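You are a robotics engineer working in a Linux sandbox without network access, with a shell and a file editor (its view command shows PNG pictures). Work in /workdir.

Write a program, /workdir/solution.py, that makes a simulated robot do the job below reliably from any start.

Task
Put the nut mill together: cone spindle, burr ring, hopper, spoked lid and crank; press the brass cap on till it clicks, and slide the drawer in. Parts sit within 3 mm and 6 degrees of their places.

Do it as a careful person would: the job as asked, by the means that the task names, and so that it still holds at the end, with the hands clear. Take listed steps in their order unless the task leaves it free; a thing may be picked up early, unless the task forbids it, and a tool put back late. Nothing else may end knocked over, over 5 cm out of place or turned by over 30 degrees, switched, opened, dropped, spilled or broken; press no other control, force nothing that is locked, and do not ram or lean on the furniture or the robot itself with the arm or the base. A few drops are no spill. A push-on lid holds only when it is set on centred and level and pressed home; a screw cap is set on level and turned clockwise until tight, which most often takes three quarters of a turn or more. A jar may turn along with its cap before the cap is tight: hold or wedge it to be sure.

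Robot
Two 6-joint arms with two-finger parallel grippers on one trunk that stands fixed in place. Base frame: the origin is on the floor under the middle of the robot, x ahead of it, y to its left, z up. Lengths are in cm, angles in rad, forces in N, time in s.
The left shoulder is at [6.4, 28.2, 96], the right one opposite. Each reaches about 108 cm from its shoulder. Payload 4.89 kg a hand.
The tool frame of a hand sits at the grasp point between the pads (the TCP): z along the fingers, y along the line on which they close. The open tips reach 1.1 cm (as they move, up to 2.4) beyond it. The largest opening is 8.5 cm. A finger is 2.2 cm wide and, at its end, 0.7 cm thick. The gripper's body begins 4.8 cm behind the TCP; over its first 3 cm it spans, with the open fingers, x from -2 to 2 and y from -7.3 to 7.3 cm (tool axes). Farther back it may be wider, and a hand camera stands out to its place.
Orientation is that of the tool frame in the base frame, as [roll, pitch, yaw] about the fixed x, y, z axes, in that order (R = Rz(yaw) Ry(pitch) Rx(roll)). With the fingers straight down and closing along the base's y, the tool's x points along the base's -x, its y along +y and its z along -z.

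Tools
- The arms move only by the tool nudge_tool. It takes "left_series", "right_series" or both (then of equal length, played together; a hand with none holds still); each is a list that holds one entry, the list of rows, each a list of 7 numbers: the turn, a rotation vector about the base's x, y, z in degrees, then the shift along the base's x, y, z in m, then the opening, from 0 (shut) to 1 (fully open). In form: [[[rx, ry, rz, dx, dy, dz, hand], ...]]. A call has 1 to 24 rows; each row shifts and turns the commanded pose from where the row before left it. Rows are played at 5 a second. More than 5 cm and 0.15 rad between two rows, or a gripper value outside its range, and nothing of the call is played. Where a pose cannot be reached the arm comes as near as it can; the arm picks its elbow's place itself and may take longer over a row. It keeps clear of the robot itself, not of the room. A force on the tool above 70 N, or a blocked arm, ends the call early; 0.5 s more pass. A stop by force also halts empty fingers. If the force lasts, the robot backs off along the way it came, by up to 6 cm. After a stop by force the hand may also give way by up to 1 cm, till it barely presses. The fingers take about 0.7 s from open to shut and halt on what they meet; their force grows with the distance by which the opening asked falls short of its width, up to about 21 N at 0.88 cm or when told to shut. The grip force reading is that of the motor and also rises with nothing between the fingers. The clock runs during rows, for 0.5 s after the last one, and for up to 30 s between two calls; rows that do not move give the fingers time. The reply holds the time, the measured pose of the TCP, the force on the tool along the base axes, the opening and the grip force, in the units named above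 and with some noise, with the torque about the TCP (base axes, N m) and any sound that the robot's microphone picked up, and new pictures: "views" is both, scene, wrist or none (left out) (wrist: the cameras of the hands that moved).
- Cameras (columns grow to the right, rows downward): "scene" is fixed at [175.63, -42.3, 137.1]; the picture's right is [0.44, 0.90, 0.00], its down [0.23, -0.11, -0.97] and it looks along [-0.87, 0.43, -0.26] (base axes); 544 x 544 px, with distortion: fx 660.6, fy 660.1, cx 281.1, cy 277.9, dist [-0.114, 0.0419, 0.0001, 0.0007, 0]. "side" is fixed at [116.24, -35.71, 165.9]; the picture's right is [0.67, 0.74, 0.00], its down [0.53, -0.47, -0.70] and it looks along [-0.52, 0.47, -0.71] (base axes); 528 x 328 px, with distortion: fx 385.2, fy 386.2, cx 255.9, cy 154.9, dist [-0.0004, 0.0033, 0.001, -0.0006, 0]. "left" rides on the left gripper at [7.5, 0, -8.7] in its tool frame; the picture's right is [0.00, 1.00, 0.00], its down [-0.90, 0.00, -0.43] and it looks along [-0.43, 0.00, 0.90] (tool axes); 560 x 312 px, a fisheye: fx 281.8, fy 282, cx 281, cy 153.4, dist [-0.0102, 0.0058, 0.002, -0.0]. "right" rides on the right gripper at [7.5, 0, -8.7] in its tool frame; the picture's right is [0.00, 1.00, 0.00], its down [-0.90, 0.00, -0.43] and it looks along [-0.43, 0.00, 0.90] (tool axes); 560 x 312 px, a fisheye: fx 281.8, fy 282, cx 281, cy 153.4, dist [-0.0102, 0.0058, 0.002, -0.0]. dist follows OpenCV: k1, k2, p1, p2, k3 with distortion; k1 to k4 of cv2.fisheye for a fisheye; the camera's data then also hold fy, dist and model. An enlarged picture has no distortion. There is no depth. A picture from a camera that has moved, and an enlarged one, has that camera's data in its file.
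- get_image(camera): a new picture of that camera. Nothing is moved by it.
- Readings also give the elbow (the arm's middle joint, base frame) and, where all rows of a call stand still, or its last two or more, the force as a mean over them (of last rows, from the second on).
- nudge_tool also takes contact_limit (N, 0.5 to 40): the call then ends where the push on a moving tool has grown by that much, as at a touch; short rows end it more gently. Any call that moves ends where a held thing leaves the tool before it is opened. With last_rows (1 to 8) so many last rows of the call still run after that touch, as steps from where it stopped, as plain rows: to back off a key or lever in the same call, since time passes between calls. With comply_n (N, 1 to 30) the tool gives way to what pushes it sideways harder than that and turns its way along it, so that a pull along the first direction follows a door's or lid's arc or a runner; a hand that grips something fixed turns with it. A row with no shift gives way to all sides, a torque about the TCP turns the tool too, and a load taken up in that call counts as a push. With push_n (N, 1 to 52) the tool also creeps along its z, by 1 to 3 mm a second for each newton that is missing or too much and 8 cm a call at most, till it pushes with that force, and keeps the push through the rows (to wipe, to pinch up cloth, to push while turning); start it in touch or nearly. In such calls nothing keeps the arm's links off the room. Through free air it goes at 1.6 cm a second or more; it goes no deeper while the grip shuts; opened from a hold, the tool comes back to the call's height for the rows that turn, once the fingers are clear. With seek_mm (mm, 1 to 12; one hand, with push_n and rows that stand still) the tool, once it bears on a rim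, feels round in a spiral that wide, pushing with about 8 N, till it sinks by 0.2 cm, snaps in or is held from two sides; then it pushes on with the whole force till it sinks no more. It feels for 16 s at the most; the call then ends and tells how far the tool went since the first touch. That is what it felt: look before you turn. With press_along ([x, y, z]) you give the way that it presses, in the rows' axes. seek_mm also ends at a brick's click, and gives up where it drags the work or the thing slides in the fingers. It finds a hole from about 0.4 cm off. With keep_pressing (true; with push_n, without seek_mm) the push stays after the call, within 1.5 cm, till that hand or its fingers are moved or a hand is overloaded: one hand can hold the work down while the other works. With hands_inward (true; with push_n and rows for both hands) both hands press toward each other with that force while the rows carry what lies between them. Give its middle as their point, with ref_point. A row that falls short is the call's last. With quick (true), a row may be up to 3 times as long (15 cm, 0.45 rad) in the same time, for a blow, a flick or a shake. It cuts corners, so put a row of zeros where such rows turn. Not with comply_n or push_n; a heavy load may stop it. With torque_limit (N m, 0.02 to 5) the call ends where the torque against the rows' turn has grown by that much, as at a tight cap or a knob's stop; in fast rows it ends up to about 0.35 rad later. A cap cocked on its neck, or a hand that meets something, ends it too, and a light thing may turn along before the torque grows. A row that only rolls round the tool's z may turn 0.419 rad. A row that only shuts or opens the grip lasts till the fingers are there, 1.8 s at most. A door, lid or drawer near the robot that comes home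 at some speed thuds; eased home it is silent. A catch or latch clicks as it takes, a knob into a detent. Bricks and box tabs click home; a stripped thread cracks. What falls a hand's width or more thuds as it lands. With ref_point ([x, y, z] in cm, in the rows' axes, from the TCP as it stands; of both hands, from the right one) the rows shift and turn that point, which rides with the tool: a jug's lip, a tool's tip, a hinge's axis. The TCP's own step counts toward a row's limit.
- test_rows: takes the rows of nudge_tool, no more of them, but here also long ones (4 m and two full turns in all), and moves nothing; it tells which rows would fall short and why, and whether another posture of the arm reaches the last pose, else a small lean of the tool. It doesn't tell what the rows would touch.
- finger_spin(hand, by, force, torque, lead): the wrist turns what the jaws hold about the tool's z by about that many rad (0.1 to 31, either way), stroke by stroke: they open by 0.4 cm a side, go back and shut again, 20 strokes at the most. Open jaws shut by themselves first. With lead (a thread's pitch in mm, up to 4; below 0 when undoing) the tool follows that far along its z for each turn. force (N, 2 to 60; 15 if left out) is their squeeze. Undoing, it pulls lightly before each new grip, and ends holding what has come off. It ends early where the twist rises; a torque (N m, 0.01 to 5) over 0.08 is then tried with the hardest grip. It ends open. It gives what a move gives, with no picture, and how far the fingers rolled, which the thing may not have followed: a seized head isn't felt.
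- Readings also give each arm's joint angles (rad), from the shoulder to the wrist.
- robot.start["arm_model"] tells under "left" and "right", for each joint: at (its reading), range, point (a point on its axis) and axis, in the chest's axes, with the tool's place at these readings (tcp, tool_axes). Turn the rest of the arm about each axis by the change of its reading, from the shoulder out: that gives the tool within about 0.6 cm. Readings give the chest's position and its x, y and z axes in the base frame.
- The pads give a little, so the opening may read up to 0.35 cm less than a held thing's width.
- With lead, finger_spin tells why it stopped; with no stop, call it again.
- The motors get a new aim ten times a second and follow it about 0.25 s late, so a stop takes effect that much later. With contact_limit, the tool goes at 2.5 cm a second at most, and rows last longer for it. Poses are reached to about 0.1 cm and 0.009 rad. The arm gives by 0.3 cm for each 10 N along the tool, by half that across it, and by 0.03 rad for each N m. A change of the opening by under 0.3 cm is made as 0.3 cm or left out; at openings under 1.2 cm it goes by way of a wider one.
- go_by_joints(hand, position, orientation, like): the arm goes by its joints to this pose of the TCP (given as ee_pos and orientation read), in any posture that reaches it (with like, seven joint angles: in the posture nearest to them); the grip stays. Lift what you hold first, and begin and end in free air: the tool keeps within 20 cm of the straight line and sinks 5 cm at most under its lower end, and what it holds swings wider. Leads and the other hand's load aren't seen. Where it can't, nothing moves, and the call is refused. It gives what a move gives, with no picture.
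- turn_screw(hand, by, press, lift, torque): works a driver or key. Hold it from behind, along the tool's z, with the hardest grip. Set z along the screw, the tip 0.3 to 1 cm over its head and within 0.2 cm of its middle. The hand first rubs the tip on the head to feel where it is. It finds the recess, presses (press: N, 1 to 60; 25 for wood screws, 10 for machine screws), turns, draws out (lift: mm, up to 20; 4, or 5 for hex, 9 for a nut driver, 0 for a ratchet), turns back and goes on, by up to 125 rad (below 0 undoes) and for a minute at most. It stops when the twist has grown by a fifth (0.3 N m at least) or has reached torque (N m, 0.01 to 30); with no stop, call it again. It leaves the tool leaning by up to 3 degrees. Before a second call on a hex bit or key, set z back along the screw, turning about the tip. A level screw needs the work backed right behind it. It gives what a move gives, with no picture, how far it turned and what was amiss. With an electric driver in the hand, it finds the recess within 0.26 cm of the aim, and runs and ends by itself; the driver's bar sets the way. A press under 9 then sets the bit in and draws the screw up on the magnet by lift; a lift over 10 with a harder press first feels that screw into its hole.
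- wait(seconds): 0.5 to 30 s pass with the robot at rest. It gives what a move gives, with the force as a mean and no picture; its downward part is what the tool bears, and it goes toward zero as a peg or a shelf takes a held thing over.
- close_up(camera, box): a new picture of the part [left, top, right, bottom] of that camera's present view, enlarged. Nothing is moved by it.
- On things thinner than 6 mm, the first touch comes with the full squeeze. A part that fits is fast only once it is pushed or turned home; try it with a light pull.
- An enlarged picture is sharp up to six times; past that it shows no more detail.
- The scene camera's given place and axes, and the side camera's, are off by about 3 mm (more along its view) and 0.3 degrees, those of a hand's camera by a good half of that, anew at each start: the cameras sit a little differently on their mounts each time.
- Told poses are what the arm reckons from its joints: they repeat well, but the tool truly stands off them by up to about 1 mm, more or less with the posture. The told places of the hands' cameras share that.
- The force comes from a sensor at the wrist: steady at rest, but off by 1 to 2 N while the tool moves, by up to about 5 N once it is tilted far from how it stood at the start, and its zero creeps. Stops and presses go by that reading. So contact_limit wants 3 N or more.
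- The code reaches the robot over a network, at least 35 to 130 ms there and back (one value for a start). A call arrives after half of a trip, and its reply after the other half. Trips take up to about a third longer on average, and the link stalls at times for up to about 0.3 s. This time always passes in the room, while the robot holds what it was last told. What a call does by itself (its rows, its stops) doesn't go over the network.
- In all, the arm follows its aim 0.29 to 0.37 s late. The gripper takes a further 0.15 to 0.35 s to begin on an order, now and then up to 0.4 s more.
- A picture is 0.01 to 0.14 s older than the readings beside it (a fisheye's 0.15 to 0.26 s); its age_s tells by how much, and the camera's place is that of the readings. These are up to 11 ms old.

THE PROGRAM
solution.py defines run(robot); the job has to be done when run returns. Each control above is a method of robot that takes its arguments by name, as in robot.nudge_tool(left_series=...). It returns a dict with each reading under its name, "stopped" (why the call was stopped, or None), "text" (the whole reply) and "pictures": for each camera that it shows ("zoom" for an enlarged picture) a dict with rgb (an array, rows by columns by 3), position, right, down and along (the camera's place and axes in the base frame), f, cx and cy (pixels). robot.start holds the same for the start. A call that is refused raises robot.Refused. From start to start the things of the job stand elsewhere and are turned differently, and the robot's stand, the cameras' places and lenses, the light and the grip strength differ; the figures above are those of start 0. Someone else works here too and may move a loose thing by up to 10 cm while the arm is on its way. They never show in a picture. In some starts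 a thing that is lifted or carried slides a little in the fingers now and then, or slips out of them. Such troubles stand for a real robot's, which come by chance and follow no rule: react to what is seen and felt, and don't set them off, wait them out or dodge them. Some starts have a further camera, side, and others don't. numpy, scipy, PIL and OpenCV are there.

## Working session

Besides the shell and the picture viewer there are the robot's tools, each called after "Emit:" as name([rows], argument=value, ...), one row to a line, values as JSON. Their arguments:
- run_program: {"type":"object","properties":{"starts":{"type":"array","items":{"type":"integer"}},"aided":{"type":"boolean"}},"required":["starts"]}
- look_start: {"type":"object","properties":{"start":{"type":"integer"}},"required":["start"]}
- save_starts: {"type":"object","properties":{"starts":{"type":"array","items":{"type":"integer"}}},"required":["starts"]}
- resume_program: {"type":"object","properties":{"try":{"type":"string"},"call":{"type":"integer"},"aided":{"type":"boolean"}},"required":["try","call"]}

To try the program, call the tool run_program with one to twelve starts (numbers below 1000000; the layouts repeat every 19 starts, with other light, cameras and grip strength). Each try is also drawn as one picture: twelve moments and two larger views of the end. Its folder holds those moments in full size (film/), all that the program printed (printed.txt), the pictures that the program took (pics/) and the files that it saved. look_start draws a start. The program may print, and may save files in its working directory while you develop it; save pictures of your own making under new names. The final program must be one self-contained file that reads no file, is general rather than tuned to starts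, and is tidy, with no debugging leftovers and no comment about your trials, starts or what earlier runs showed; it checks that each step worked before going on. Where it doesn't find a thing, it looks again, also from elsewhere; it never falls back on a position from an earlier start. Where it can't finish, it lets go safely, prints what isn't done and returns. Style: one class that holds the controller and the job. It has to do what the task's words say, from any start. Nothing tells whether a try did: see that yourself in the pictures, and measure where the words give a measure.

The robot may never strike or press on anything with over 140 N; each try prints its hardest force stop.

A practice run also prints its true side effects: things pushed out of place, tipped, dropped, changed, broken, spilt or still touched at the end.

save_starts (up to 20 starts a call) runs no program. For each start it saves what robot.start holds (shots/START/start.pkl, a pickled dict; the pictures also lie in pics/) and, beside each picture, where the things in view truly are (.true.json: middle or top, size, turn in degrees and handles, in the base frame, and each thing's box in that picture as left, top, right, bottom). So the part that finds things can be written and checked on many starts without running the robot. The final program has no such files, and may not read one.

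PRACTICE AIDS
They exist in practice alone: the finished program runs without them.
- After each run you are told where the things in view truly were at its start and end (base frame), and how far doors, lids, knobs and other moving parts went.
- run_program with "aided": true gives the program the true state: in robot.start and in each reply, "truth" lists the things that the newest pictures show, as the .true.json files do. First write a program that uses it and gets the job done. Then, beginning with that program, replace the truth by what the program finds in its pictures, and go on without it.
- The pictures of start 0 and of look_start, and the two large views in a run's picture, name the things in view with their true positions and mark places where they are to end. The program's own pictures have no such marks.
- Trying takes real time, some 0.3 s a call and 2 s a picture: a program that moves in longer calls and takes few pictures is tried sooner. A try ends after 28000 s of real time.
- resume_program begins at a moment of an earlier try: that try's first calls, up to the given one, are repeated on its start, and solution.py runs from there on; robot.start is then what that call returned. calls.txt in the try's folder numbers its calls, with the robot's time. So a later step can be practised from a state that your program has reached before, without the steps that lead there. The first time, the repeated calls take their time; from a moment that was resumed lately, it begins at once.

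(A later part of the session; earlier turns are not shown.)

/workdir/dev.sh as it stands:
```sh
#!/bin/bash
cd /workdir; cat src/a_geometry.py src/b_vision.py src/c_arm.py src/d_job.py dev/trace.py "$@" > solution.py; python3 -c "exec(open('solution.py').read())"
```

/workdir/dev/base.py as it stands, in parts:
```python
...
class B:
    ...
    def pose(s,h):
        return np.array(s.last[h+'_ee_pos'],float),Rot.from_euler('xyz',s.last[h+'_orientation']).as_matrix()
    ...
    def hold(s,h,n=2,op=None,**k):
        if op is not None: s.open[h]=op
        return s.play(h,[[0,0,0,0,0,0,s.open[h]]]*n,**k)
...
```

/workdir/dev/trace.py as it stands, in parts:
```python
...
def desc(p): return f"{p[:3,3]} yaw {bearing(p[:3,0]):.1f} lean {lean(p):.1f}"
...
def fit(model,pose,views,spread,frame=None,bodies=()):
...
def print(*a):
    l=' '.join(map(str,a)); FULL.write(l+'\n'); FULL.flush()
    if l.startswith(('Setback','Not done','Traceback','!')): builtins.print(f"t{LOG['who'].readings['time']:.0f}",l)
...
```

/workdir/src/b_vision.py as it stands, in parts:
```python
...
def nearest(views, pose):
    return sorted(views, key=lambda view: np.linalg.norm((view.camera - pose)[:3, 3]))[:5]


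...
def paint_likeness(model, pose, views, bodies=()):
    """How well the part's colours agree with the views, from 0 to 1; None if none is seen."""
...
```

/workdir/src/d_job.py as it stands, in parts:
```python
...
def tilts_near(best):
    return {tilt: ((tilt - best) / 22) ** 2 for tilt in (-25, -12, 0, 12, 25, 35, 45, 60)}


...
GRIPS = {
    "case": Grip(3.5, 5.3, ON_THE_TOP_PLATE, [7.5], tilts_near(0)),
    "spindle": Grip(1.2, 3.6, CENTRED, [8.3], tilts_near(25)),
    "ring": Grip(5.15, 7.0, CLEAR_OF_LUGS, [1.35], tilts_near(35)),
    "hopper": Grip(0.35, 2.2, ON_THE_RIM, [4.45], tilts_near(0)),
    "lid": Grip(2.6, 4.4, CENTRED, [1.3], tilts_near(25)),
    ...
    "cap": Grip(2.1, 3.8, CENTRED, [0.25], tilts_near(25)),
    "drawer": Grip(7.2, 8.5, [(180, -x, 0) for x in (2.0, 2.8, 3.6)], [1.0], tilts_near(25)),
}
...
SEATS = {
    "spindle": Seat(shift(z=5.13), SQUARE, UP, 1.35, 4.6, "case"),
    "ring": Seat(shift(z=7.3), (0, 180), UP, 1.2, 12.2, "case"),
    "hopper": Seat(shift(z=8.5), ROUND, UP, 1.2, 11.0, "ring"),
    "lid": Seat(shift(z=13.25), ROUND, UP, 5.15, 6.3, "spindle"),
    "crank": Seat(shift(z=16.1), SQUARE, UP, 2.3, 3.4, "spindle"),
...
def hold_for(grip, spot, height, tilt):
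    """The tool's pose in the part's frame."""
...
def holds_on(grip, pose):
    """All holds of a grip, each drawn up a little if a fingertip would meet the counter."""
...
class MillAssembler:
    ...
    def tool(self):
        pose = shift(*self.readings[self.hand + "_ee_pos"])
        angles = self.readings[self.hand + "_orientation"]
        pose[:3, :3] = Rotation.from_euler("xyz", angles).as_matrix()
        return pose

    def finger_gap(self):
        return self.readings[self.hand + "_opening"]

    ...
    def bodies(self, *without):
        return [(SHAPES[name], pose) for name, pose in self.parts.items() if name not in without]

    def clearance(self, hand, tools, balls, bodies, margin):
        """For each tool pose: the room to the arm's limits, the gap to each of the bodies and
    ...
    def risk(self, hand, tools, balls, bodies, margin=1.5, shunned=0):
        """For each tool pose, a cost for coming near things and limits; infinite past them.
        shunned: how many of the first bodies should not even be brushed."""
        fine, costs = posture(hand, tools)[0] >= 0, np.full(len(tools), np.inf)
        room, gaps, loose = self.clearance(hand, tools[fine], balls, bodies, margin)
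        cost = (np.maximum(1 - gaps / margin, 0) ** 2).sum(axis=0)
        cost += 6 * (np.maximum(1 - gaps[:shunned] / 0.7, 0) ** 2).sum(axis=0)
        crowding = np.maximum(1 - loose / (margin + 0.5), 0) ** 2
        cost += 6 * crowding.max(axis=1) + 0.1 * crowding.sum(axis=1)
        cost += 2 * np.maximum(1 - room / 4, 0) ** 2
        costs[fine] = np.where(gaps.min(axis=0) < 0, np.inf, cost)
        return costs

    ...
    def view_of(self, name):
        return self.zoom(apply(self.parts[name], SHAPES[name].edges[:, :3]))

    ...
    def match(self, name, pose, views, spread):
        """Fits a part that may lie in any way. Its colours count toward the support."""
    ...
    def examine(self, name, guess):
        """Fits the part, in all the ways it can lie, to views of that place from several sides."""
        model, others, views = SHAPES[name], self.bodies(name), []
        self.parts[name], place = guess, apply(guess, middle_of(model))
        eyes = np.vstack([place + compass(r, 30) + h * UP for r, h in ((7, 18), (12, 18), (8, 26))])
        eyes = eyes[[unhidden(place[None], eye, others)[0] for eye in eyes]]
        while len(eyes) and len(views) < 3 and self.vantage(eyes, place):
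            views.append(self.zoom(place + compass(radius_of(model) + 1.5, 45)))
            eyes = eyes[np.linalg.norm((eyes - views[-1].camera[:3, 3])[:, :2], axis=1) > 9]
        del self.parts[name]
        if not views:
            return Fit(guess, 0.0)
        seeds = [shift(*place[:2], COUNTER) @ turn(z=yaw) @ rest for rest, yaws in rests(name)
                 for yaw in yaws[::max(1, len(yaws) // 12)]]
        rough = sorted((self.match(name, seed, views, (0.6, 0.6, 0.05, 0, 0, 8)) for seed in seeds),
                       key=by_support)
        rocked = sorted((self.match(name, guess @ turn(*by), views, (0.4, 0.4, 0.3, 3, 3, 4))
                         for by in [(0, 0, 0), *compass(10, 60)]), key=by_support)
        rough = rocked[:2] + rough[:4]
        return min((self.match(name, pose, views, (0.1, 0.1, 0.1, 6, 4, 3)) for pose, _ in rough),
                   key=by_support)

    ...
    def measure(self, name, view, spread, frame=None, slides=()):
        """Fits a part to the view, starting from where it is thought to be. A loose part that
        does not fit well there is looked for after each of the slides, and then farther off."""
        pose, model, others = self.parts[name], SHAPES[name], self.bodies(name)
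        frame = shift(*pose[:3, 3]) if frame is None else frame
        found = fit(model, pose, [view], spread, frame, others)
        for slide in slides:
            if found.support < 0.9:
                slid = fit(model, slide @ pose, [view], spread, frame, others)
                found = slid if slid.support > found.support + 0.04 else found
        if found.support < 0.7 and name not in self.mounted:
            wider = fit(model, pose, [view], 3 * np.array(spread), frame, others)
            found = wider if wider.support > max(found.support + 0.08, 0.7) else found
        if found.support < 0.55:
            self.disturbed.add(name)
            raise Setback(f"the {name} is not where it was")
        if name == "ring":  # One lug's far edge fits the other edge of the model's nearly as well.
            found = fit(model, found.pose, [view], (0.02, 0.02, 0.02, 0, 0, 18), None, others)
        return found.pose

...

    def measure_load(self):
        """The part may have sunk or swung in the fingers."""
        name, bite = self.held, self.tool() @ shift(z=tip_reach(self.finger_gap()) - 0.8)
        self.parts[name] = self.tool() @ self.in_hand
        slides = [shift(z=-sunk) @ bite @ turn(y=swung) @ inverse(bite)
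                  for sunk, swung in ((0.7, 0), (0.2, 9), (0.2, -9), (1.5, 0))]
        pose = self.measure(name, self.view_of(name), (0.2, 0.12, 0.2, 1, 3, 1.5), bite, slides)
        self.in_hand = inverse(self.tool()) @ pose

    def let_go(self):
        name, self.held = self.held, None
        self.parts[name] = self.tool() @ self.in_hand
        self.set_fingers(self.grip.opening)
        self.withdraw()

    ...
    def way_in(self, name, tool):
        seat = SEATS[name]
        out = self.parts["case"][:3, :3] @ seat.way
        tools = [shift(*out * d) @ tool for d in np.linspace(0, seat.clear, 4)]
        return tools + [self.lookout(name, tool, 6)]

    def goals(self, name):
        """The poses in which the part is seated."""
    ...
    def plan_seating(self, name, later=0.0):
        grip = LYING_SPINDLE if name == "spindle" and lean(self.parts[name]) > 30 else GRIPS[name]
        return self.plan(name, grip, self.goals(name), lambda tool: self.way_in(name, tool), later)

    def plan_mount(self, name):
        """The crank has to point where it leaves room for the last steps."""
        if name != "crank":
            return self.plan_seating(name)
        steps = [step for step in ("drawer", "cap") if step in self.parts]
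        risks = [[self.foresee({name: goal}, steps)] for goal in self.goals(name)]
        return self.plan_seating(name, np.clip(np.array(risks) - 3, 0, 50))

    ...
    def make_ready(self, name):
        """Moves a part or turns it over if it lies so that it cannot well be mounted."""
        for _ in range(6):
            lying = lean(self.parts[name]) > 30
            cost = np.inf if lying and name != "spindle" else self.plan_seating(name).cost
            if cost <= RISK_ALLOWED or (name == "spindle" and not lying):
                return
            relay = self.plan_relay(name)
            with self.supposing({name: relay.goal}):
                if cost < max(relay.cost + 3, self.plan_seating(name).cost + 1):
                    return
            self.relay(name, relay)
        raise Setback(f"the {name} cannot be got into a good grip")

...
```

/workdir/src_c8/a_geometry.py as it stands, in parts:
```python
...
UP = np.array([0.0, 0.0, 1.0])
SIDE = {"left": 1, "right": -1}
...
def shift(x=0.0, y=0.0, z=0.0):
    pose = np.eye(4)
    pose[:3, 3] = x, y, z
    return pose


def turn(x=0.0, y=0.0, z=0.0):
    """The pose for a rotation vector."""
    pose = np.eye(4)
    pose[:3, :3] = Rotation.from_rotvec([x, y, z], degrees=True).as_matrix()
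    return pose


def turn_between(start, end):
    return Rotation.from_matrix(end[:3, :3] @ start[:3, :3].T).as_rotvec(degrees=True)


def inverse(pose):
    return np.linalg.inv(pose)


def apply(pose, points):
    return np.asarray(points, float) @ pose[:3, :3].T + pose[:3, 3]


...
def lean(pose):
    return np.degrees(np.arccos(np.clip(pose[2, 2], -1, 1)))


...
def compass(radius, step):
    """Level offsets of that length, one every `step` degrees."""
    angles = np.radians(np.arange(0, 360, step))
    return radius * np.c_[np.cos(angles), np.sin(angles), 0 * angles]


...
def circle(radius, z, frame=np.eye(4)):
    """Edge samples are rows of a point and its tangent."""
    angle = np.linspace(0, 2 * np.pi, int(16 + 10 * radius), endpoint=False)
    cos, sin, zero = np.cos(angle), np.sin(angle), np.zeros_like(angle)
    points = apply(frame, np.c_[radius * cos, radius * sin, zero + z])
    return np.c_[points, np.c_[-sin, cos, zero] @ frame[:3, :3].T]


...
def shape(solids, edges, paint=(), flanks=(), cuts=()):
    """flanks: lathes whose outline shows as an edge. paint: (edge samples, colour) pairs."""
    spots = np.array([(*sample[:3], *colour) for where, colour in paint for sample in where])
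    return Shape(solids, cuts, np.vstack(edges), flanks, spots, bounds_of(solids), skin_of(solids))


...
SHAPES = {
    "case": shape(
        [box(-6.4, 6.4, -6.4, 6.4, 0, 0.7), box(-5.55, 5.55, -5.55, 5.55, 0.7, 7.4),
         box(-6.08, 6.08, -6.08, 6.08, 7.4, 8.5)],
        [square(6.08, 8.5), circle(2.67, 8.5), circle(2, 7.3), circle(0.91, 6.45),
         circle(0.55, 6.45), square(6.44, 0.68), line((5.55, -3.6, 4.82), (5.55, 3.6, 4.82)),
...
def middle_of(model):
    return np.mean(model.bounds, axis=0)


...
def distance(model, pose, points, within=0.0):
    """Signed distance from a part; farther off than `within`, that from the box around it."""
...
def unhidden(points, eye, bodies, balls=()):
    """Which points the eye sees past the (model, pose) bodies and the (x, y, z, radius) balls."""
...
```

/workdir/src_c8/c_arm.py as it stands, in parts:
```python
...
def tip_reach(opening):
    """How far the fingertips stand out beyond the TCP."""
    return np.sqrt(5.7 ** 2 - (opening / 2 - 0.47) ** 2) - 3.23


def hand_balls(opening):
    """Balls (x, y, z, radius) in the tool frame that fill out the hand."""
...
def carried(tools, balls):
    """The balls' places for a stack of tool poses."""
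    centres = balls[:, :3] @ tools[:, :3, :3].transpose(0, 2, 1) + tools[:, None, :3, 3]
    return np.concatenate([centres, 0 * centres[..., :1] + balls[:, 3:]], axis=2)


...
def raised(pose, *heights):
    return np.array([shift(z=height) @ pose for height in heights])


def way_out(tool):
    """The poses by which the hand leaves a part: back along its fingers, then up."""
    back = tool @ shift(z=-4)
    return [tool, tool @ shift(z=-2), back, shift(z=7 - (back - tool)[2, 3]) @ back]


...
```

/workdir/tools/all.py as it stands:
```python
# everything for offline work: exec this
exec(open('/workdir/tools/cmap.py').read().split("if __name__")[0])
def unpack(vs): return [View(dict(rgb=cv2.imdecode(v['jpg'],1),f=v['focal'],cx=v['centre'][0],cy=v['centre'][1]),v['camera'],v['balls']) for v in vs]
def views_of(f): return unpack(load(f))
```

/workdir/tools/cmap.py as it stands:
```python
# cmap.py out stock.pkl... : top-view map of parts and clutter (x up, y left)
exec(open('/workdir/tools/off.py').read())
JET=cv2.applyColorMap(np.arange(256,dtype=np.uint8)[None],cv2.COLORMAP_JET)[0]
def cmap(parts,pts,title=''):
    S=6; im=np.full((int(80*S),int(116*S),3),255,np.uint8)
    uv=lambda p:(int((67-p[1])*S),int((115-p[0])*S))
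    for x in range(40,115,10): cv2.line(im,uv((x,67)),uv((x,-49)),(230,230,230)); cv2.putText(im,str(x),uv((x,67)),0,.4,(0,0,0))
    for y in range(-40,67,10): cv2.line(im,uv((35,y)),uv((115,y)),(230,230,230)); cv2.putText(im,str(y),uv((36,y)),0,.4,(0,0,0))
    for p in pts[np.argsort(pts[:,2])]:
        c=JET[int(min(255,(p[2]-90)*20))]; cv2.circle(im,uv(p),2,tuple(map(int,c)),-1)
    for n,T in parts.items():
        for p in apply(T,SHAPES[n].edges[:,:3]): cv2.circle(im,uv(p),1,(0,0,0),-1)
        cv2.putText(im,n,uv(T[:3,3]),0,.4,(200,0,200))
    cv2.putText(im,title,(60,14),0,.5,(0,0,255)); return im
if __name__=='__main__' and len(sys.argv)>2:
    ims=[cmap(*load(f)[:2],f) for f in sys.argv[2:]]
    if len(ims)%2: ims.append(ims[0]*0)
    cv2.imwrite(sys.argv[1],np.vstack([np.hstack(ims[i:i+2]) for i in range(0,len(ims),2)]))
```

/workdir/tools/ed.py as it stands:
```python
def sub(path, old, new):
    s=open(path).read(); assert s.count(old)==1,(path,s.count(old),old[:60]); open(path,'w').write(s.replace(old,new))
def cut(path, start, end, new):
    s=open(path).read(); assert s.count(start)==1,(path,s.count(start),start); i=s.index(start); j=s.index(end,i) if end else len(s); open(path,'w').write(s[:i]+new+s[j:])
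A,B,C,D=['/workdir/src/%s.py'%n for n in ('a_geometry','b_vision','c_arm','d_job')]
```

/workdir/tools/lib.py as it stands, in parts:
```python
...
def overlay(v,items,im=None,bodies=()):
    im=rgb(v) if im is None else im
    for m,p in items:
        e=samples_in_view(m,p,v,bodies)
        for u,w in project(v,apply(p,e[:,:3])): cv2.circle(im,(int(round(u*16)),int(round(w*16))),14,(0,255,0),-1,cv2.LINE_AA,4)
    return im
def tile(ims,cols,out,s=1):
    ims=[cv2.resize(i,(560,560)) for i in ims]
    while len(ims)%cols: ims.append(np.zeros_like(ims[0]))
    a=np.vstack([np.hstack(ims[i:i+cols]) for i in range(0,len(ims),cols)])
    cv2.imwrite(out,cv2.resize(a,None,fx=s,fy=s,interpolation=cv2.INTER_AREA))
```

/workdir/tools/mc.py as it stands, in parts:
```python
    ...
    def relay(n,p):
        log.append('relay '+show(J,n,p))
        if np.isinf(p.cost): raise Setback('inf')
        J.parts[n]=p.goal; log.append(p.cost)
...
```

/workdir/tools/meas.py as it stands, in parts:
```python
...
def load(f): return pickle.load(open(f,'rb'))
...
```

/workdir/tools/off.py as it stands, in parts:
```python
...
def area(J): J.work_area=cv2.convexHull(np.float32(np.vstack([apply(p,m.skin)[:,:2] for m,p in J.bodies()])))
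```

View /tmp/m.png

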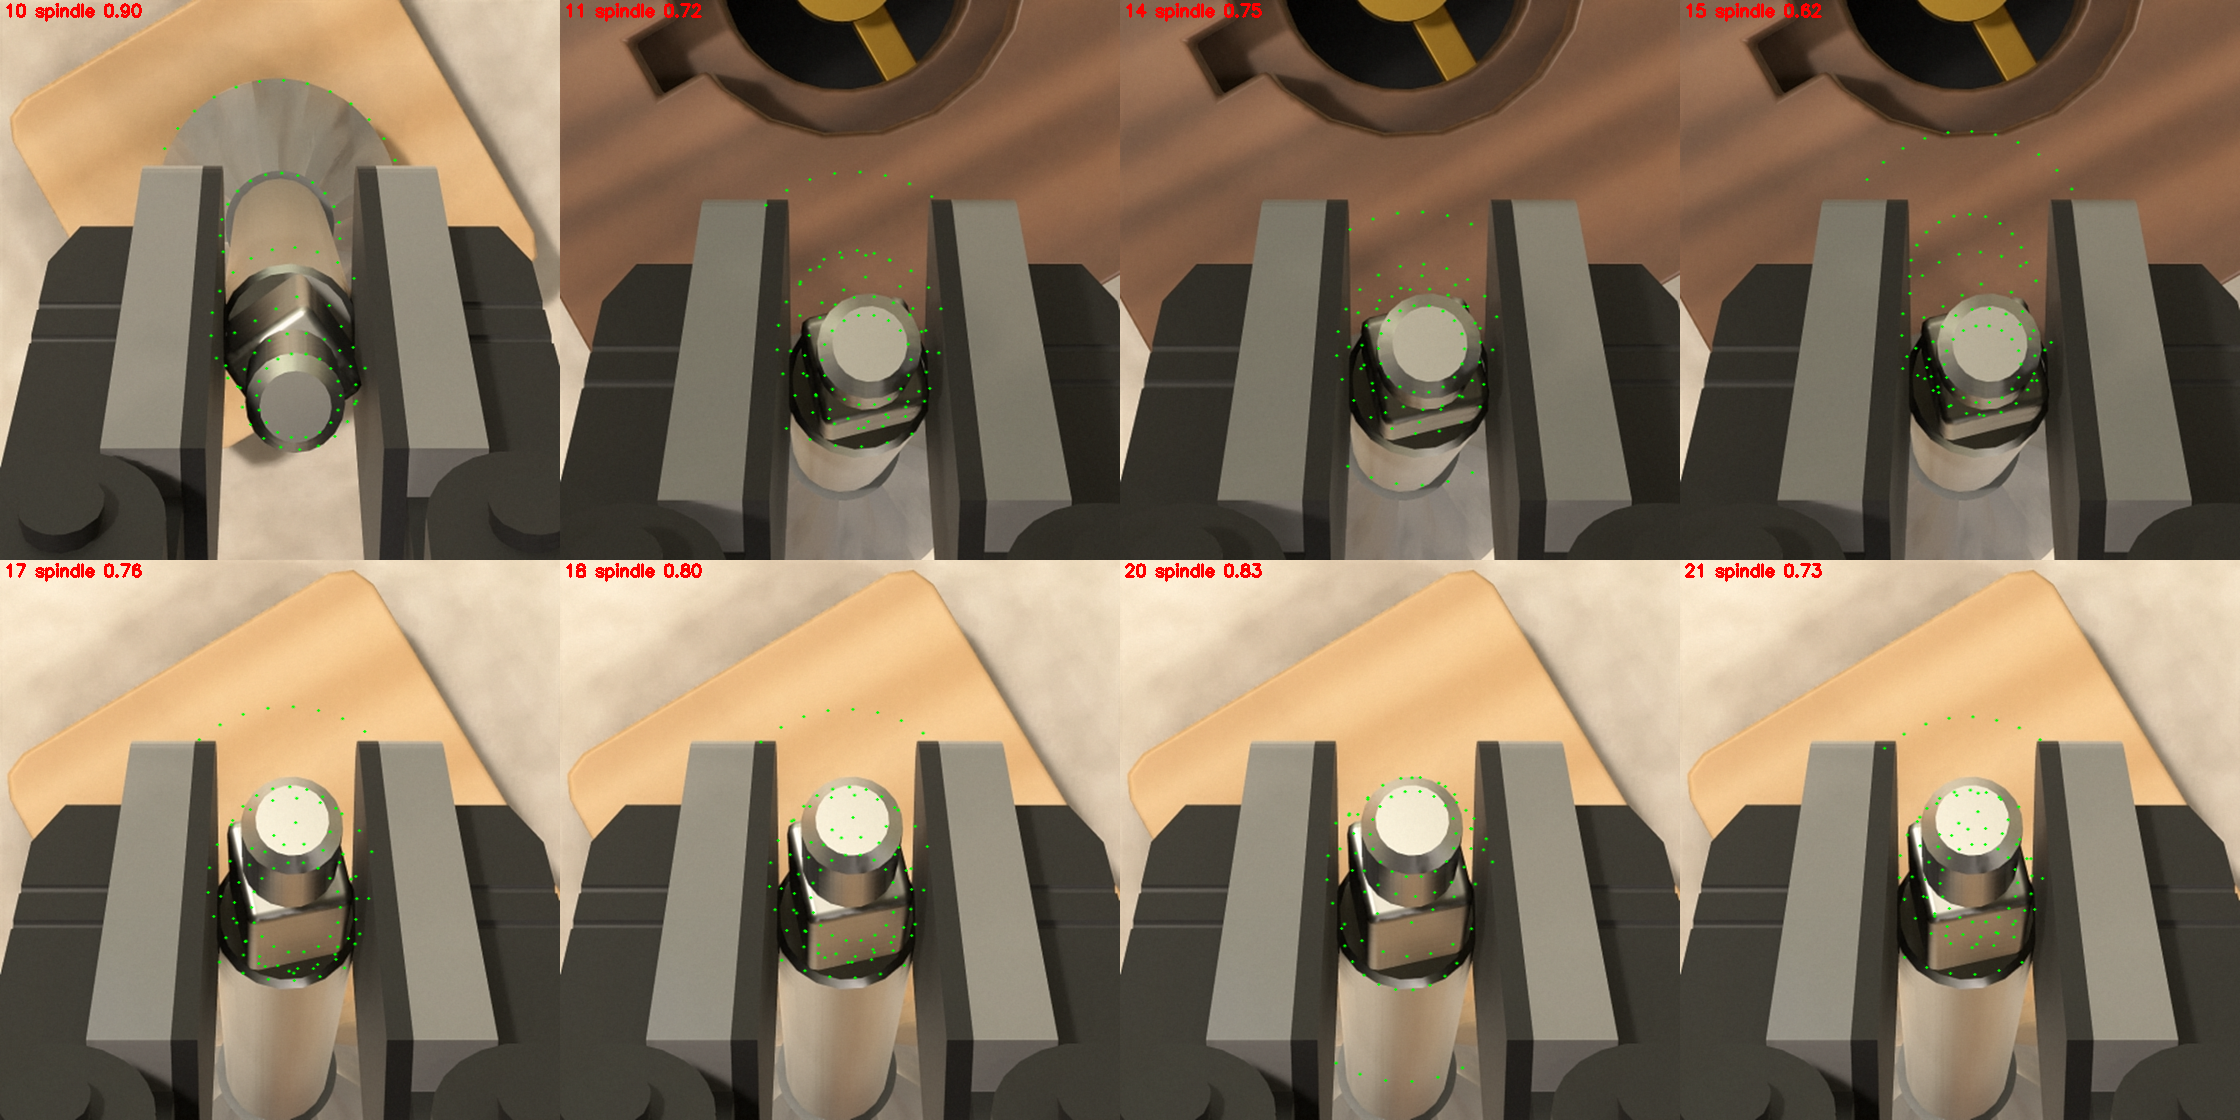

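```bash
cd /workdir && cat > /tmp/t.py <<'E'
exec(open('/workdir/tools/all.py').read())
st=load(f'runs/029_start101/stock2.pkl'); J=job(6); J.mounted=list(st[3]); J.work_area=st[4]; J.parts=dict(st[0]); J.clutter=cKDTree(st[1])
for k,p in J.parts.items(): print(k,desc(p))
g=GRIPS['drawer']; goal=J.goals('drawer')[0]
for hand in SIDE:
  for way in product(g.spots,g.heights,g.tilts):
    T=goal@hold_for(g,*way)
    room,gaps,loose=J.clearance(hand,np.array(J.way_in('drawer',T)),hand_balls(7.6),J.bodies('drawer'),2)
    room2,gaps2,loose2=J.clearance(hand,np.array(way_out(T)),hand_balls(8.5),J.bodies('drawer'),2)
    names=[k for k in J.parts if k!='drawer']+['counter']; gg=np.minimum(gaps.min(1),gaps2.min(1))
    if way[0][1]<-3 and way[2]>=0: print(hand,way,'room',room.min().round(1),room2.min().round(1),{k:round(float(v),1) for k,v in zip(names,gg) if v<1.5},min(loose.min(),loose2.min()).round(1))
E
timeout 500 python3 -u /tmp/t.py; grep -E "PLAN (case|crank|drawer)" runs/021_start6/log.txt | cut -c1-150
```

```text
case [82.43  0.43 90.  ] yaw -178.8 lean 0.0
spindle [82.37  0.38 95.16] yaw 1.6 lean 0.4
ring [82.43  0.41 97.31] yaw -178.8 lean 0.5
hopper [82.34  0.31 98.6 ] yaw 1.2 lean 0.2
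lid [ 82.44   0.37 103.36] yaw 4.1 lean 0.2
crank [ 82.54   0.26 106.27] yaw -88.8 lean 4.1
cap [ 82.33   0.32 107.42] yaw 2.0 lean 1.0
block [83.68 23.6  90.  ] yaw 13.8 lean 0.0
drawer [75.42 31.49 89.9 ] yaw -165.0 lean 0.7
left ((180, -3.6, 0), 1.0, 0) room 4.7 4.7 {'case': 0.7, 'spindle': -1.7, 'hopper': -1.9, 'lid': -2.1, 'crank': -2.0, 'cap': -2.0} inf
left ((180, -3.6, 0), 1.0, 12) room 5.1 5.1 {'case': 1.4, 'spindle': 0.6, 'hopper': -0.8, 'lid': -1.1, 'crank': 0.3, 'cap': 0.4} inf
left ((180, -3.6, 0), 1.0, 25) room 5.1 5.1 {'hopper': 0.5, 'lid': 0.1} inf
left ((180, -3.6, 0), 1.0, 35) room 4.8 4.8 {} inf
left ((180, -3.6, 0), 1.0, 45) room 4.3 4.3 {} inf
left ((180, -3.6, 0), 1.0, 60) room 2.7 2.7 {'counter': 0.8} inf
right ((180, -3.6, 0), 1.0, 0) room 4.1 4.1 {'case': 0.7, 'spindle': -1.7, 'hopper': -1.9, 'lid': -2.1, 'crank': -2.0, 'cap': -2.0} inf
right ((180, -3.6, 0), 1.0, 12) room 4.4 4.4 {'case': 1.4, 'spindle': 0.6, 'hopper': -0.8, 'lid': -1.1, 'crank': 0.3, 'cap': 0.4} inf
right ((180, -3.6, 0), 1.0, 25) room 4.4 4.4 {'hopper': 0.5, 'lid': 0.1} inf
right ((180, -3.6, 0), 1.0, 35) room 4.1 4.1 {} inf
right ((180, -3.6, 0), 1.0, 45) room 3.6 3.6 {} inf
right ((180, -3.6, 0), 1.0, 60) room 2.1 2.1 {'counter': 0.7} inf
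PLAN case t121 left head 91->91 tilt -12->-12 cost 1.3 goal [82.38  0.33 89.88] yaw -178.8 lean 0.0
PLAN crank t776 left head -48->-42 tilt 25->25 cost 3.5 goal [ 82.32   0.45 106.04] yaw -87.3 lean 0.0
PLAN drawer t885 left head 113->2 tilt 25->25 cost 4.2 goal [76.92  0.1  91.15] yaw -177.6 lean 0.0
PLAN drawer t939 left head 2->2 tilt 35->35 cost 0.9 goal [82.76  0.5  90.99] yaw -177.6 lean 0.0
```

```bash
cd /workdir && cat > /tmp/t2.py <<'E'
exec(open('/workdir/tools/all.py').read())
ims=[]
for n in (10,11,17,25,30,37,42):
    D=load(f'runs/029_start105/fit{n:03d}.pkl'); vs=unpack(D['views']); model=SHAPES['spindle']; bodies=[(SHAPES[k],p) for k,p in D['bodies']]; bite=D['frame']; res=[]
    for sunk,swung in [(0,0),(.7,0),(1.5,0)]+[(.3,s) for s in (-40,-30,-20,-10,10,20,30,40)]:
        r=fit(model,shift(z=-sunk)@bite@turn(y=swung)@inverse(bite)@D['pose'],vs,D['spread'],bite,bodies); pl=paint_likeness(model,r.pose,vs,bodies)
        res.append((round(r.support,2),None if pl is None else round(pl,2),r.pose,(sunk,swung)))
    print(n,[(a,b,round(lean(p))) for a,b,p,c in res])
    if n in (11,17):
        for a,b,p,c in sorted(res,key=lambda r:-r[0])[:2]:
            im=overlay(vs[0],[(model,p)]); cv2.putText(im,f'{n} {a} {b} lean {lean(p):.0f}',(5,25),0,.7,(0,0,255),2); ims.append(im)
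tile(ims,4,'/tmp/m.png',0.7)
E
timeout 500 python3 -u /tmp/t2.py
```

```text
10 [(0.9, 0.89, 2), (0.98, 0.89, 0), (0.99, 0.9, 0), (0.71, 0.85, 34), (0.69, 0.85, 25), (0.86, 0.64, 9), (0.86, 0.64, 9), (0.98, 0.89, 0), (0.52, 0.37, 20), (0.48, 0.36, 23), (0.58, 0.94, 40)]
11 [(0.72, 0.37, 6), (0.72, 0.31, 6), (0.62, 0.31, 3), (0.65, 0.85, 40), (0.83, None, 21), (0.88, 0.95, 14), (0.76, 0.57, 9), (0.6, 0.32, 1), (0.62, 0.35, 29), (0.68, 0.55, 29), (0.65, 0.16, 39)]
17 [(0.76, 0.27, 1), (0.8, 0.32, 0), (0.73, 0.37, 0), (0.53, 0.77, 46), (0.83, 0.85, 20), (0.99, 0.22, 18), (0.83, 0.71, 7), (0.71, 0.37, 0), (0.6, 0.31, 15), (0.49, 0.44, 22), (0.5, 0.15, 41)]
25 [(0.84, 0.89, 105), (0.83, 0.89, 106), (0.51, 0.88, 107), (0.68, 0.88, 136), (0.68, 0.88, 134), (0.67, 0.89, 118), (0.84, 0.89, 106), (0.85, 0.89, 105), (0.51, 0.9, 88), (0.46, 0.87, 77), (0.58, 0.84, 60)]
30 [(0.83, 0.97, 105), (0.83, 0.97, 105), (0.59, 0.93, 96), (0.71, 0.92, 138), (0.7, 0.93, 135), (0.62, 0.94, 121), (0.75, 0.96, 109), (0.82, 0.97, 104), (0.49, 0.99, 86), (0.44, 0.98, 76), (0.6, 0.85, 59)]
37 [(0.9, 0.89, 96), (0.89, 0.9, 96), (0.46, 0.77, 91), (0.44, 0.76, 134), (0.39, 0.88, 118), (0.42, 0.89, 116), (0.85, 0.89, 97), (0.89, 0.89, 96), (0.71, 0.84, 78), (0.73, 0.74, 65), (0.69, 0.74, 57)]
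42 [(0.88, 0.83, 1), (0.88, 0.83, 1), (0.6, 0.82, 6), (0.4, 0.41, 43), (0.5, 0.8, 21), (0.69, 0.82, 6), (0.83, 0.82, 2), (0.63, 0.82, 10), (0.6, 0.82, 10), (0.57, 0.87, 35), (0.55, 0.66, 41)]
```

View /tmp/m.png

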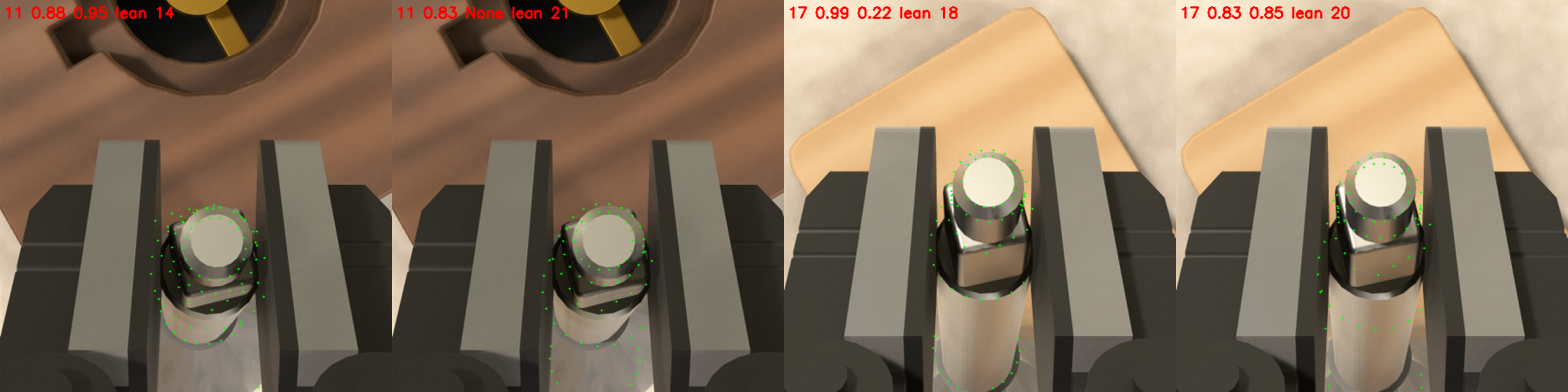

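```bash
cd /workdir && cat > /tmp/t.py <<'E'
exec(open('/workdir/tools/all.py').read())
st=load(f'runs/029_start101/stock2.pkl'); J=job(6); J.mounted=list(st[3]); J.work_area=st[4]; J.parts=dict(st[0]); J.clutter=cKDTree(st[1])
g=GRIPS['drawer']; goal=J.goals('drawer')[0]; pose=shift(70.24,25.16,90)@turn(z=-165); J.parts['drawer']=pose
both=np.vstack([hand_balls(7.6),hand_balls(8.5)])
for way,h in zip(product(g.spots,g.heights,g.tilts),holds_on(g,pose)):
    if way[2]<12: continue
    T=goal@h; hand='left'
    room,gaps,loose=J.clearance(hand,np.array(J.way_in('drawer',T)),hand_balls(7.6),J.bodies('drawer'),2)
    room2,gaps2,loose2=J.clearance(hand,np.array(way_out(T)),both,J.bodies('drawer'),2)
    names=[k for k in J.parts if k!='drawer']+['counter']; gg=np.minimum(gaps.min(1),gaps2.min(1))
    c=carried(raised(pose@h,0,2,4.5,7),both); own=distance(SHAPES['drawer'],pose,c[...,:3],3)-c[...,3]; i=np.unravel_index(own.argmin(),own.shape)
    print(way,{k:round(float(v),2) for k,v in zip(names,gg) if v<1.5},'own',own.min().round(2),i[0],both[i[1]],'tcp',h[:3,3])
E
timeout 500 python3 -u /tmp/t.py; grep -h "PLAN drawer" runs/02[1-9]*/log.txt | awk '{print $8,$10}' | sort | uniq -c | sort -k2,2 -k3,3n | awk '{printf "%s x%s:%s  ",$2,$1,$3}' | cut -c1-1500
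```

```text
((180, -2.0, 0), 1.0, 12) {'case': -0.15, 'spindle': -1.04, 'hopper': -0.6, 'lid': -1.72, 'crank': -1.1, 'cap': -1.13} own 0.15 0 [-0.7  -4.2   0.3   0.45] tcp [ 2.02 -0.    2.73]
((180, -2.0, 0), 1.0, 25) {'case': 0.21, 'hopper': 0.39, 'lid': -0.03, 'crank': 1.21, 'cap': 1.34} own 0.15 0 [-0.7  -4.2   0.3   0.45] tcp [ 2.07 -0.    2.85]
((180, -2.0, 0), 1.0, 35) {'case': 0.35, 'hopper': 1.16, 'lid': 0.88} own -0.36 0 [-1.2  4.6 -3.2  0.8] tcp [ 2.3  -0.    2.89]
((180, -2.0, 0), 1.0, 45) {'case': 0.61} own -0.8 0 [-1.2  4.6 -3.2  0.8] tcp [ 2.61 -0.    2.86]
((180, -2.0, 0), 1.0, 60) {'case': 0.9, 'counter': 0.8} own -0.8 0 [ 0.   4.6 -3.2  0.8] tcp [ 2.92 -0.    2.72]
((180, -2.8, 0), 1.0, 12) {'case': 0.64, 'spindle': -0.24, 'hopper': -0.75, 'lid': -1.16, 'crank': -0.32, 'cap': -0.35} own 0.15 0 [0.7  4.2  1.   0.45] tcp [ 2.82 -0.    2.73]
((180, -2.8, 0), 1.0, 25) {'case': 1.01, 'hopper': 0.33, 'lid': -0.03} own 0.05 0 [-1.2  4.6 -3.2  0.8] tcp [ 2.87 -0.    2.85]
((180, -2.8, 0), 1.0, 35) {'case': 1.15, 'lid': 1.42} own -0.38 0 [-1.2  4.6 -3.2  0.8] tcp [ 3.1  -0.    2.89]
((180, -2.8, 0), 1.0, 45) {'case': 1.41} own -0.62 0 [-0.7   4.2  -2.1   0.45] tcp [ 3.41 -0.    2.86]
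((180, -2.8, 0), 1.0, 60) {'counter': 0.81} own -0.77 0 [ 0.    4.2  -2.1   0.45] tcp [ 3.72 -0.    2.72]
((180, -3.6, 0), 1.0, 12) {'case': 1.44, 'spindle': 0.56, 'hopper': -0.79, 'lid': -1.14, 'crank': 0.34, 'cap': 0.44} own 0.08 0 [-0.7   4.2  -2.1   0.45] tcp [ 3.62 -0.    2.73]
((180, -3.6, 0), 1.0, 25) {'hopper': 0.46, 'lid': 0.14} own -0.38 0 [-0.7  -4.2  -2.1   0.45] tcp [ 3.67 -0.    2.85]
((180, -3.6, 0), 1.0, 35) {} own -0.64 0 [-0.7   4.2  -2.1   0.45] tcp [ 3.9  -0.    2.89]
((180, -3.6, 0), 1.0, 45) {} own -0.85 0 [-0.7   4.2  -1.3   0.45] tcp [ 4.21 -0.    2.86]
((180, -3.6, 0), 1.0, 60) {'counter': 0.82} own -0.85 0 [ 0.    4.2  -1.3   0.45] tcp [ 4.52 -0.    2.72]
-0->0 x2:1.6  -0->0 x1:1.7  -0->0 x1:2.1  -0->0 x1:3.3  -0->0 x1:3.5  -0->0 x1:4.1  -1->0 x1:1.4  -1->0 x1:2.9  0->0 x3:inf  0->0 x1:1.5  0->0 x1:2.6  0->0 x1:3.6  0->0 x1:5.7  0->0 x1:10.3  0->0 x1:10.8  0->0 x1:14.5  0->0 x1:17.7  1->0 x1:5.0  1->0 x1:6.4  1->0 x1:21.1  25->25 x1:3.7  25->25 x3:3.9  25->25 x7:4.0  25->25 x9:4.1  25->25 x9:4.2  25->25 x1:4.3  25->25 x1:4.4  25->25 x1:4.5  25->25 x1:4.6  25->25 x1:5.0  25->25 x1:5.2  25->25 x1:5.5  25->25 x1:6.0  25->25 x1:6.1  25->25 x1:6.2  25->25 x1:6.7  25->25 x1:6.8  25->25 x1:6.9  26->25 x1:4.1  35->35 x5:0.9  45->45 x32:0.7  
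```

```bash
cd /workdir && cat > /tmp/t.py <<'E'
exec(open('/workdir/tools/all.py').read())
st=load(f'runs/029_start101/stock2.pkl'); J=job(6); J.mounted=list(st[3]); J.work_area=st[4]; J.parts=dict(st[0]); J.clutter=cKDTree(st[1])
g=GRIPS['drawer']._replace(spots=[(180,-x,0) for x in (1.2,1.6,2.0,2.4,2.8)],heights=[1.0,1.4,1.8],tilts={t:0 for t in (25,30,35,40)}); goal=J.goals('drawer')[0]; pose=shift(70.24,25.16,90)@turn(z=-165); J.parts['drawer']=pose
both=np.vstack([hand_balls(7.6),hand_balls(8.5)]); R=[]
for way,h in zip(product(g.spots,g.heights,g.tilts),holds_on(g,pose)):
    T=goal@h; hand='left'
    room,gaps,loose=J.clearance(hand,np.array(J.way_in('drawer',T)),hand_balls(7.6),J.bodies('drawer'),2)
    room2,gaps2,loose2=J.clearance(hand,np.array(way_out(T)),both,J.bodies('drawer'),2)
    names=[k for k in J.parts if k!='drawer']+['counter']; gg=np.minimum(gaps.min(1),gaps2.min(1))
    c=carried(raised(pose@h,0,2,4.5,7),both); panel=shape([SHAPES['drawer'].solids[i] for i in (1,2,3)],[circle(1,1)]); own=distance(panel,pose,c[...,:3],3)-c[...,3]
    R.append((min(gg.min(),own.min()),way,{k:round(float(v),2) for k,v in zip(names,gg) if v<1.2},round(own.min(),2)))
for r in sorted(R,key=lambda r:-r[0])[:14]: print(*r[1:])
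for f in ('runs/029_start102/stock1.pkl','runs/029_start115/stock1.pkl'):
    J=job(0,f); area(J)
    if J.parts['case'][0,0]>0: J.parts['case']=J.parts['case']@turn(z=180)
    for name in SEATS:
        p=J.plan_mount(name); T=p.goal@p.hold; b=np.vstack([hand_balls(p.grip.width+.4),hand_balls(p.grip.opening)])
        room,gaps,loose=J.clearance(p.hand,np.array(J.way_in(name,T)+way_out(T)),b,J.bodies(name),2); names=[k for k in J.parts if k!=name]+['counter']
        print(name,round(p.cost,1),'tilt',round(np.degrees(np.arcsin(T[2,0]))),{k:round(float(v),2) for k,v in zip(names,gaps.min(1)) if v<1.2}); J.parts[name]=p.goal; J.mounted.append(name)
E
timeout 500 python3 -u /tmp/t.py
```

```text
((180, -2.8, 0), 1.8, 25) {'case': 1.01, 'hopper': 1.13, 'lid': 0.77} 0.67
((180, -2.4, 0), 1.8, 30) {'case': 0.68, 'lid': 1.12} 0.65
((180, -2.4, 0), 1.8, 25) {'case': 0.61, 'hopper': 1.13, 'lid': 0.77} 0.88
((180, -2.8, 0), 1.8, 30) {'case': 1.08} 0.43
((180, -2.4, 0), 1.8, 35) {'case': 0.75} 0.42
((180, -2.4, 0), 1.4, 25) {'case': 0.61, 'hopper': 0.73, 'lid': 0.37} 0.49
((180, -2.8, 0), 1.4, 25) {'case': 1.01, 'hopper': 0.73, 'lid': 0.37} 0.45
((180, -2.0, 0), 1.8, 35) {'case': 0.35} 0.43
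((180, -2.0, 0), 1.8, 30) {'case': 0.28, 'lid': 1.04} 0.71
((180, -2.0, 0), 1.4, 30) {'case': 0.28, 'hopper': 1.0, 'lid': 0.65} 0.32
((180, -2.4, 0), 1.4, 30) {'case': 0.68, 'hopper': 1.08, 'lid': 0.74} 0.25
((180, -2.8, 0), 1.4, 30) {'case': 1.08, 'lid': 0.89} 0.23
((180, -2.0, 0), 1.4, 25) {'case': 0.21, 'hopper': 0.78, 'lid': 0.37} 0.64
((180, -2.0, 0), 1.8, 25) {'case': 0.21, 'hopper': 1.18, 'lid': 0.77, 'cap': 1.17} 1.0
spindle 0.8 tilt 25 {}
ring 2.0 tilt 35 {'case': 0.33}
hopper 3.0 tilt 25 {'spindle': 0.34}
lid 1.2 tilt 25 {'spindle': 0.85}
crank 3.1 tilt 12 {'lid': 1.02, 'spindle': 0.87}
cap 2.7 tilt 25 {'crank': 0.47, 'spindle': 0.87}
drawer 4.1 tilt 25 {'case': 1.01, 'hopper': 0.45, 'lid': 0.1}
spindle 0.8 tilt 25 {}
ring 2.0 tilt 35 {'case': 0.33}
hopper 3.0 tilt -25 {'spindle': 0.34}
lid 1.2 tilt 25 {'spindle': 0.85}
crank 2.4 tilt 25 {'lid': 1.05, 'spindle': 0.96}
cap 2.7 tilt 25 {'crank': 0.47, 'spindle': 0.87}
drawer 3.9 tilt 25 {'case': 1.01, 'hopper': 0.45, 'lid': 0.1}
```

```bash
cd /workdir && python3 - <<'E'
exec(open('tools/ed.py').read())
sub(D,'''[(180, -x, 0) for x in (2.0, 2.8, 3.6)], [1.0], tilts_near(25)),''','''[(180, -x, 0) for x in (0.8, 2.4, 2.8)], [1.7], {25: 0, 30: 0.2}),''')
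sub(D,'''        costs[fine] = np.where(gaps.min(axis=0) < 0, np.inf, cost)
''','''        cost += np.interp(gaps.min(axis=0), (-0.25, 0), (15, 0))
        costs[fine] = np.where(gaps.min(axis=0) < -0.25, np.inf, cost)
''')
sub(D,'''        eyes = eyes[[unhidden(place[None], eye, others)[0] for eye in eyes]]
''','''        seen = np.array([unhidden(apply(guess, model.skin), eye, others).mean() for eye in eyes])
        eyes = eyes[seen > 0.8 * seen.max()]
''')
sub(D,'if found.support < 0.9:\n                slid','if found.support < 0.95:\n                slid')
cut(D,'    def measure_load(self):','    def let_go(self):','''    def measure_load(self):
        """The part may have sunk or swung in the fingers. If it has, it is looked at again."""
        name, bite = self.held, self.tool() @ shift(z=tip_reach(self.finger_gap()) - 0.8)
        slides = [shift(z=-sunk) for sunk in (0.7, 1.5)]
        slides += [shift(z=-0.3) @ bite @ turn(y=swung) @ inverse(bite)
                   for swung in (10, -10, 20, -20, 30, -30)]
        for _ in range(3):
            self.parts[name] = before = self.tool() @ self.in_hand
            pose = self.measure(name, self.view_of(name), (0.2, 0.12, 0.2, 1, 3, 1.5), bite, slides)
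            self.in_hand = inverse(self.tool()) @ pose
            if np.linalg.norm(turn_between(before, pose)) < 4:
                break

''')
sub(D,'''                if cost < max(relay.cost + 3, self.plan_seating(name).cost + 1):
                    return
''','''                pays = max(relay.cost + 3, self.plan_seating(name).cost + 1) < cost
            if not pays and not (lying and np.isinf(cost)):
                return
''')
E
cat > /tmp/t.py <<'E'
exec(open('/workdir/tools/all.py').read())
st=load(f'runs/029_start101/stock2.pkl'); J=job(6); J.mounted=list(st[3]); J.work_area=st[4]; J.parts=dict(st[0]); J.clutter=cKDTree(st[1])
p=J.plan_seating('drawer'); print(p.cost,p.hand,p.hold[:3,3],np.degrees(np.arcsin((p.goal@p.hold)[2,0])))
st=load(f'runs/029_start105/stock4.pkl'); J=job(6); J.mounted=list(st[3]); J.work_area=st[4]; J.parts=dict(st[0]); J.clutter=cKDTree(st[1])
guess=J.parts['case']@SEATS['ring'].place; model=SHAPES['ring']; place=apply(guess,middle_of(model)); others=J.bodies()
eyes = np.vstack([place + compass(r, 30) + h * UP for r, h in ((7, 18), (12, 18), (8, 26))])
print(np.array([unhidden(apply(guess, model.skin), eye, others).mean() for eye in eyes]))
vs=views_of('runs/029_start105/survey4.pkl'); print(J.match('ring',guess,nearest(vs,guess),(0.2,0.2,0.1,3,3,3)).support)
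E
timeout 500 python3 -u /tmp/t.py; grep -n "" runs/029_start105/calls.txt | awk -F' ' '$2>140 && $2<156' | head; awk '$2>455 && $2<470' runs/029_start105/calls.txt
```

```text
1.9462649135067296 left [ 2.98 -0.    3.58] 29.999999879917738
[0.85 0.81 0.81 0.81 0.83 0.83 0.78 0.87 0.8  0.89 0.87 0.8  0.81 0.8  0.8  0.8  0.83 0.8  0.74 0.83 0.8  0.85 0.85 0.76 0.85 0.83 0.81 0.83 0.83 0.83 0.78 0.87 0.81
 0.89 0.87 0.8 ]
0.9539272102194896
74:74 141.0 s nudge_tool
75:75 142.7 s nudge_tool
76:76 142.8 s close_up
77:77 146.2 s nudge_tool
78:78 146.2 s close_up
79:79 149.3 s close_up
80:80 152.1 s nudge_tool
81:81 153.2 s nudge_tool
82:82 154.1 s nudge_tool
209 458.4 s nudge_tool
210 458.5 s close_up
211 459.1 s close_up
212 463.0 s nudge_tool
213 465.9 s nudge_tool
```

```bash
cd /workdir; ./dev.sh; rm -f log.txt
```

```text
(no output)
```

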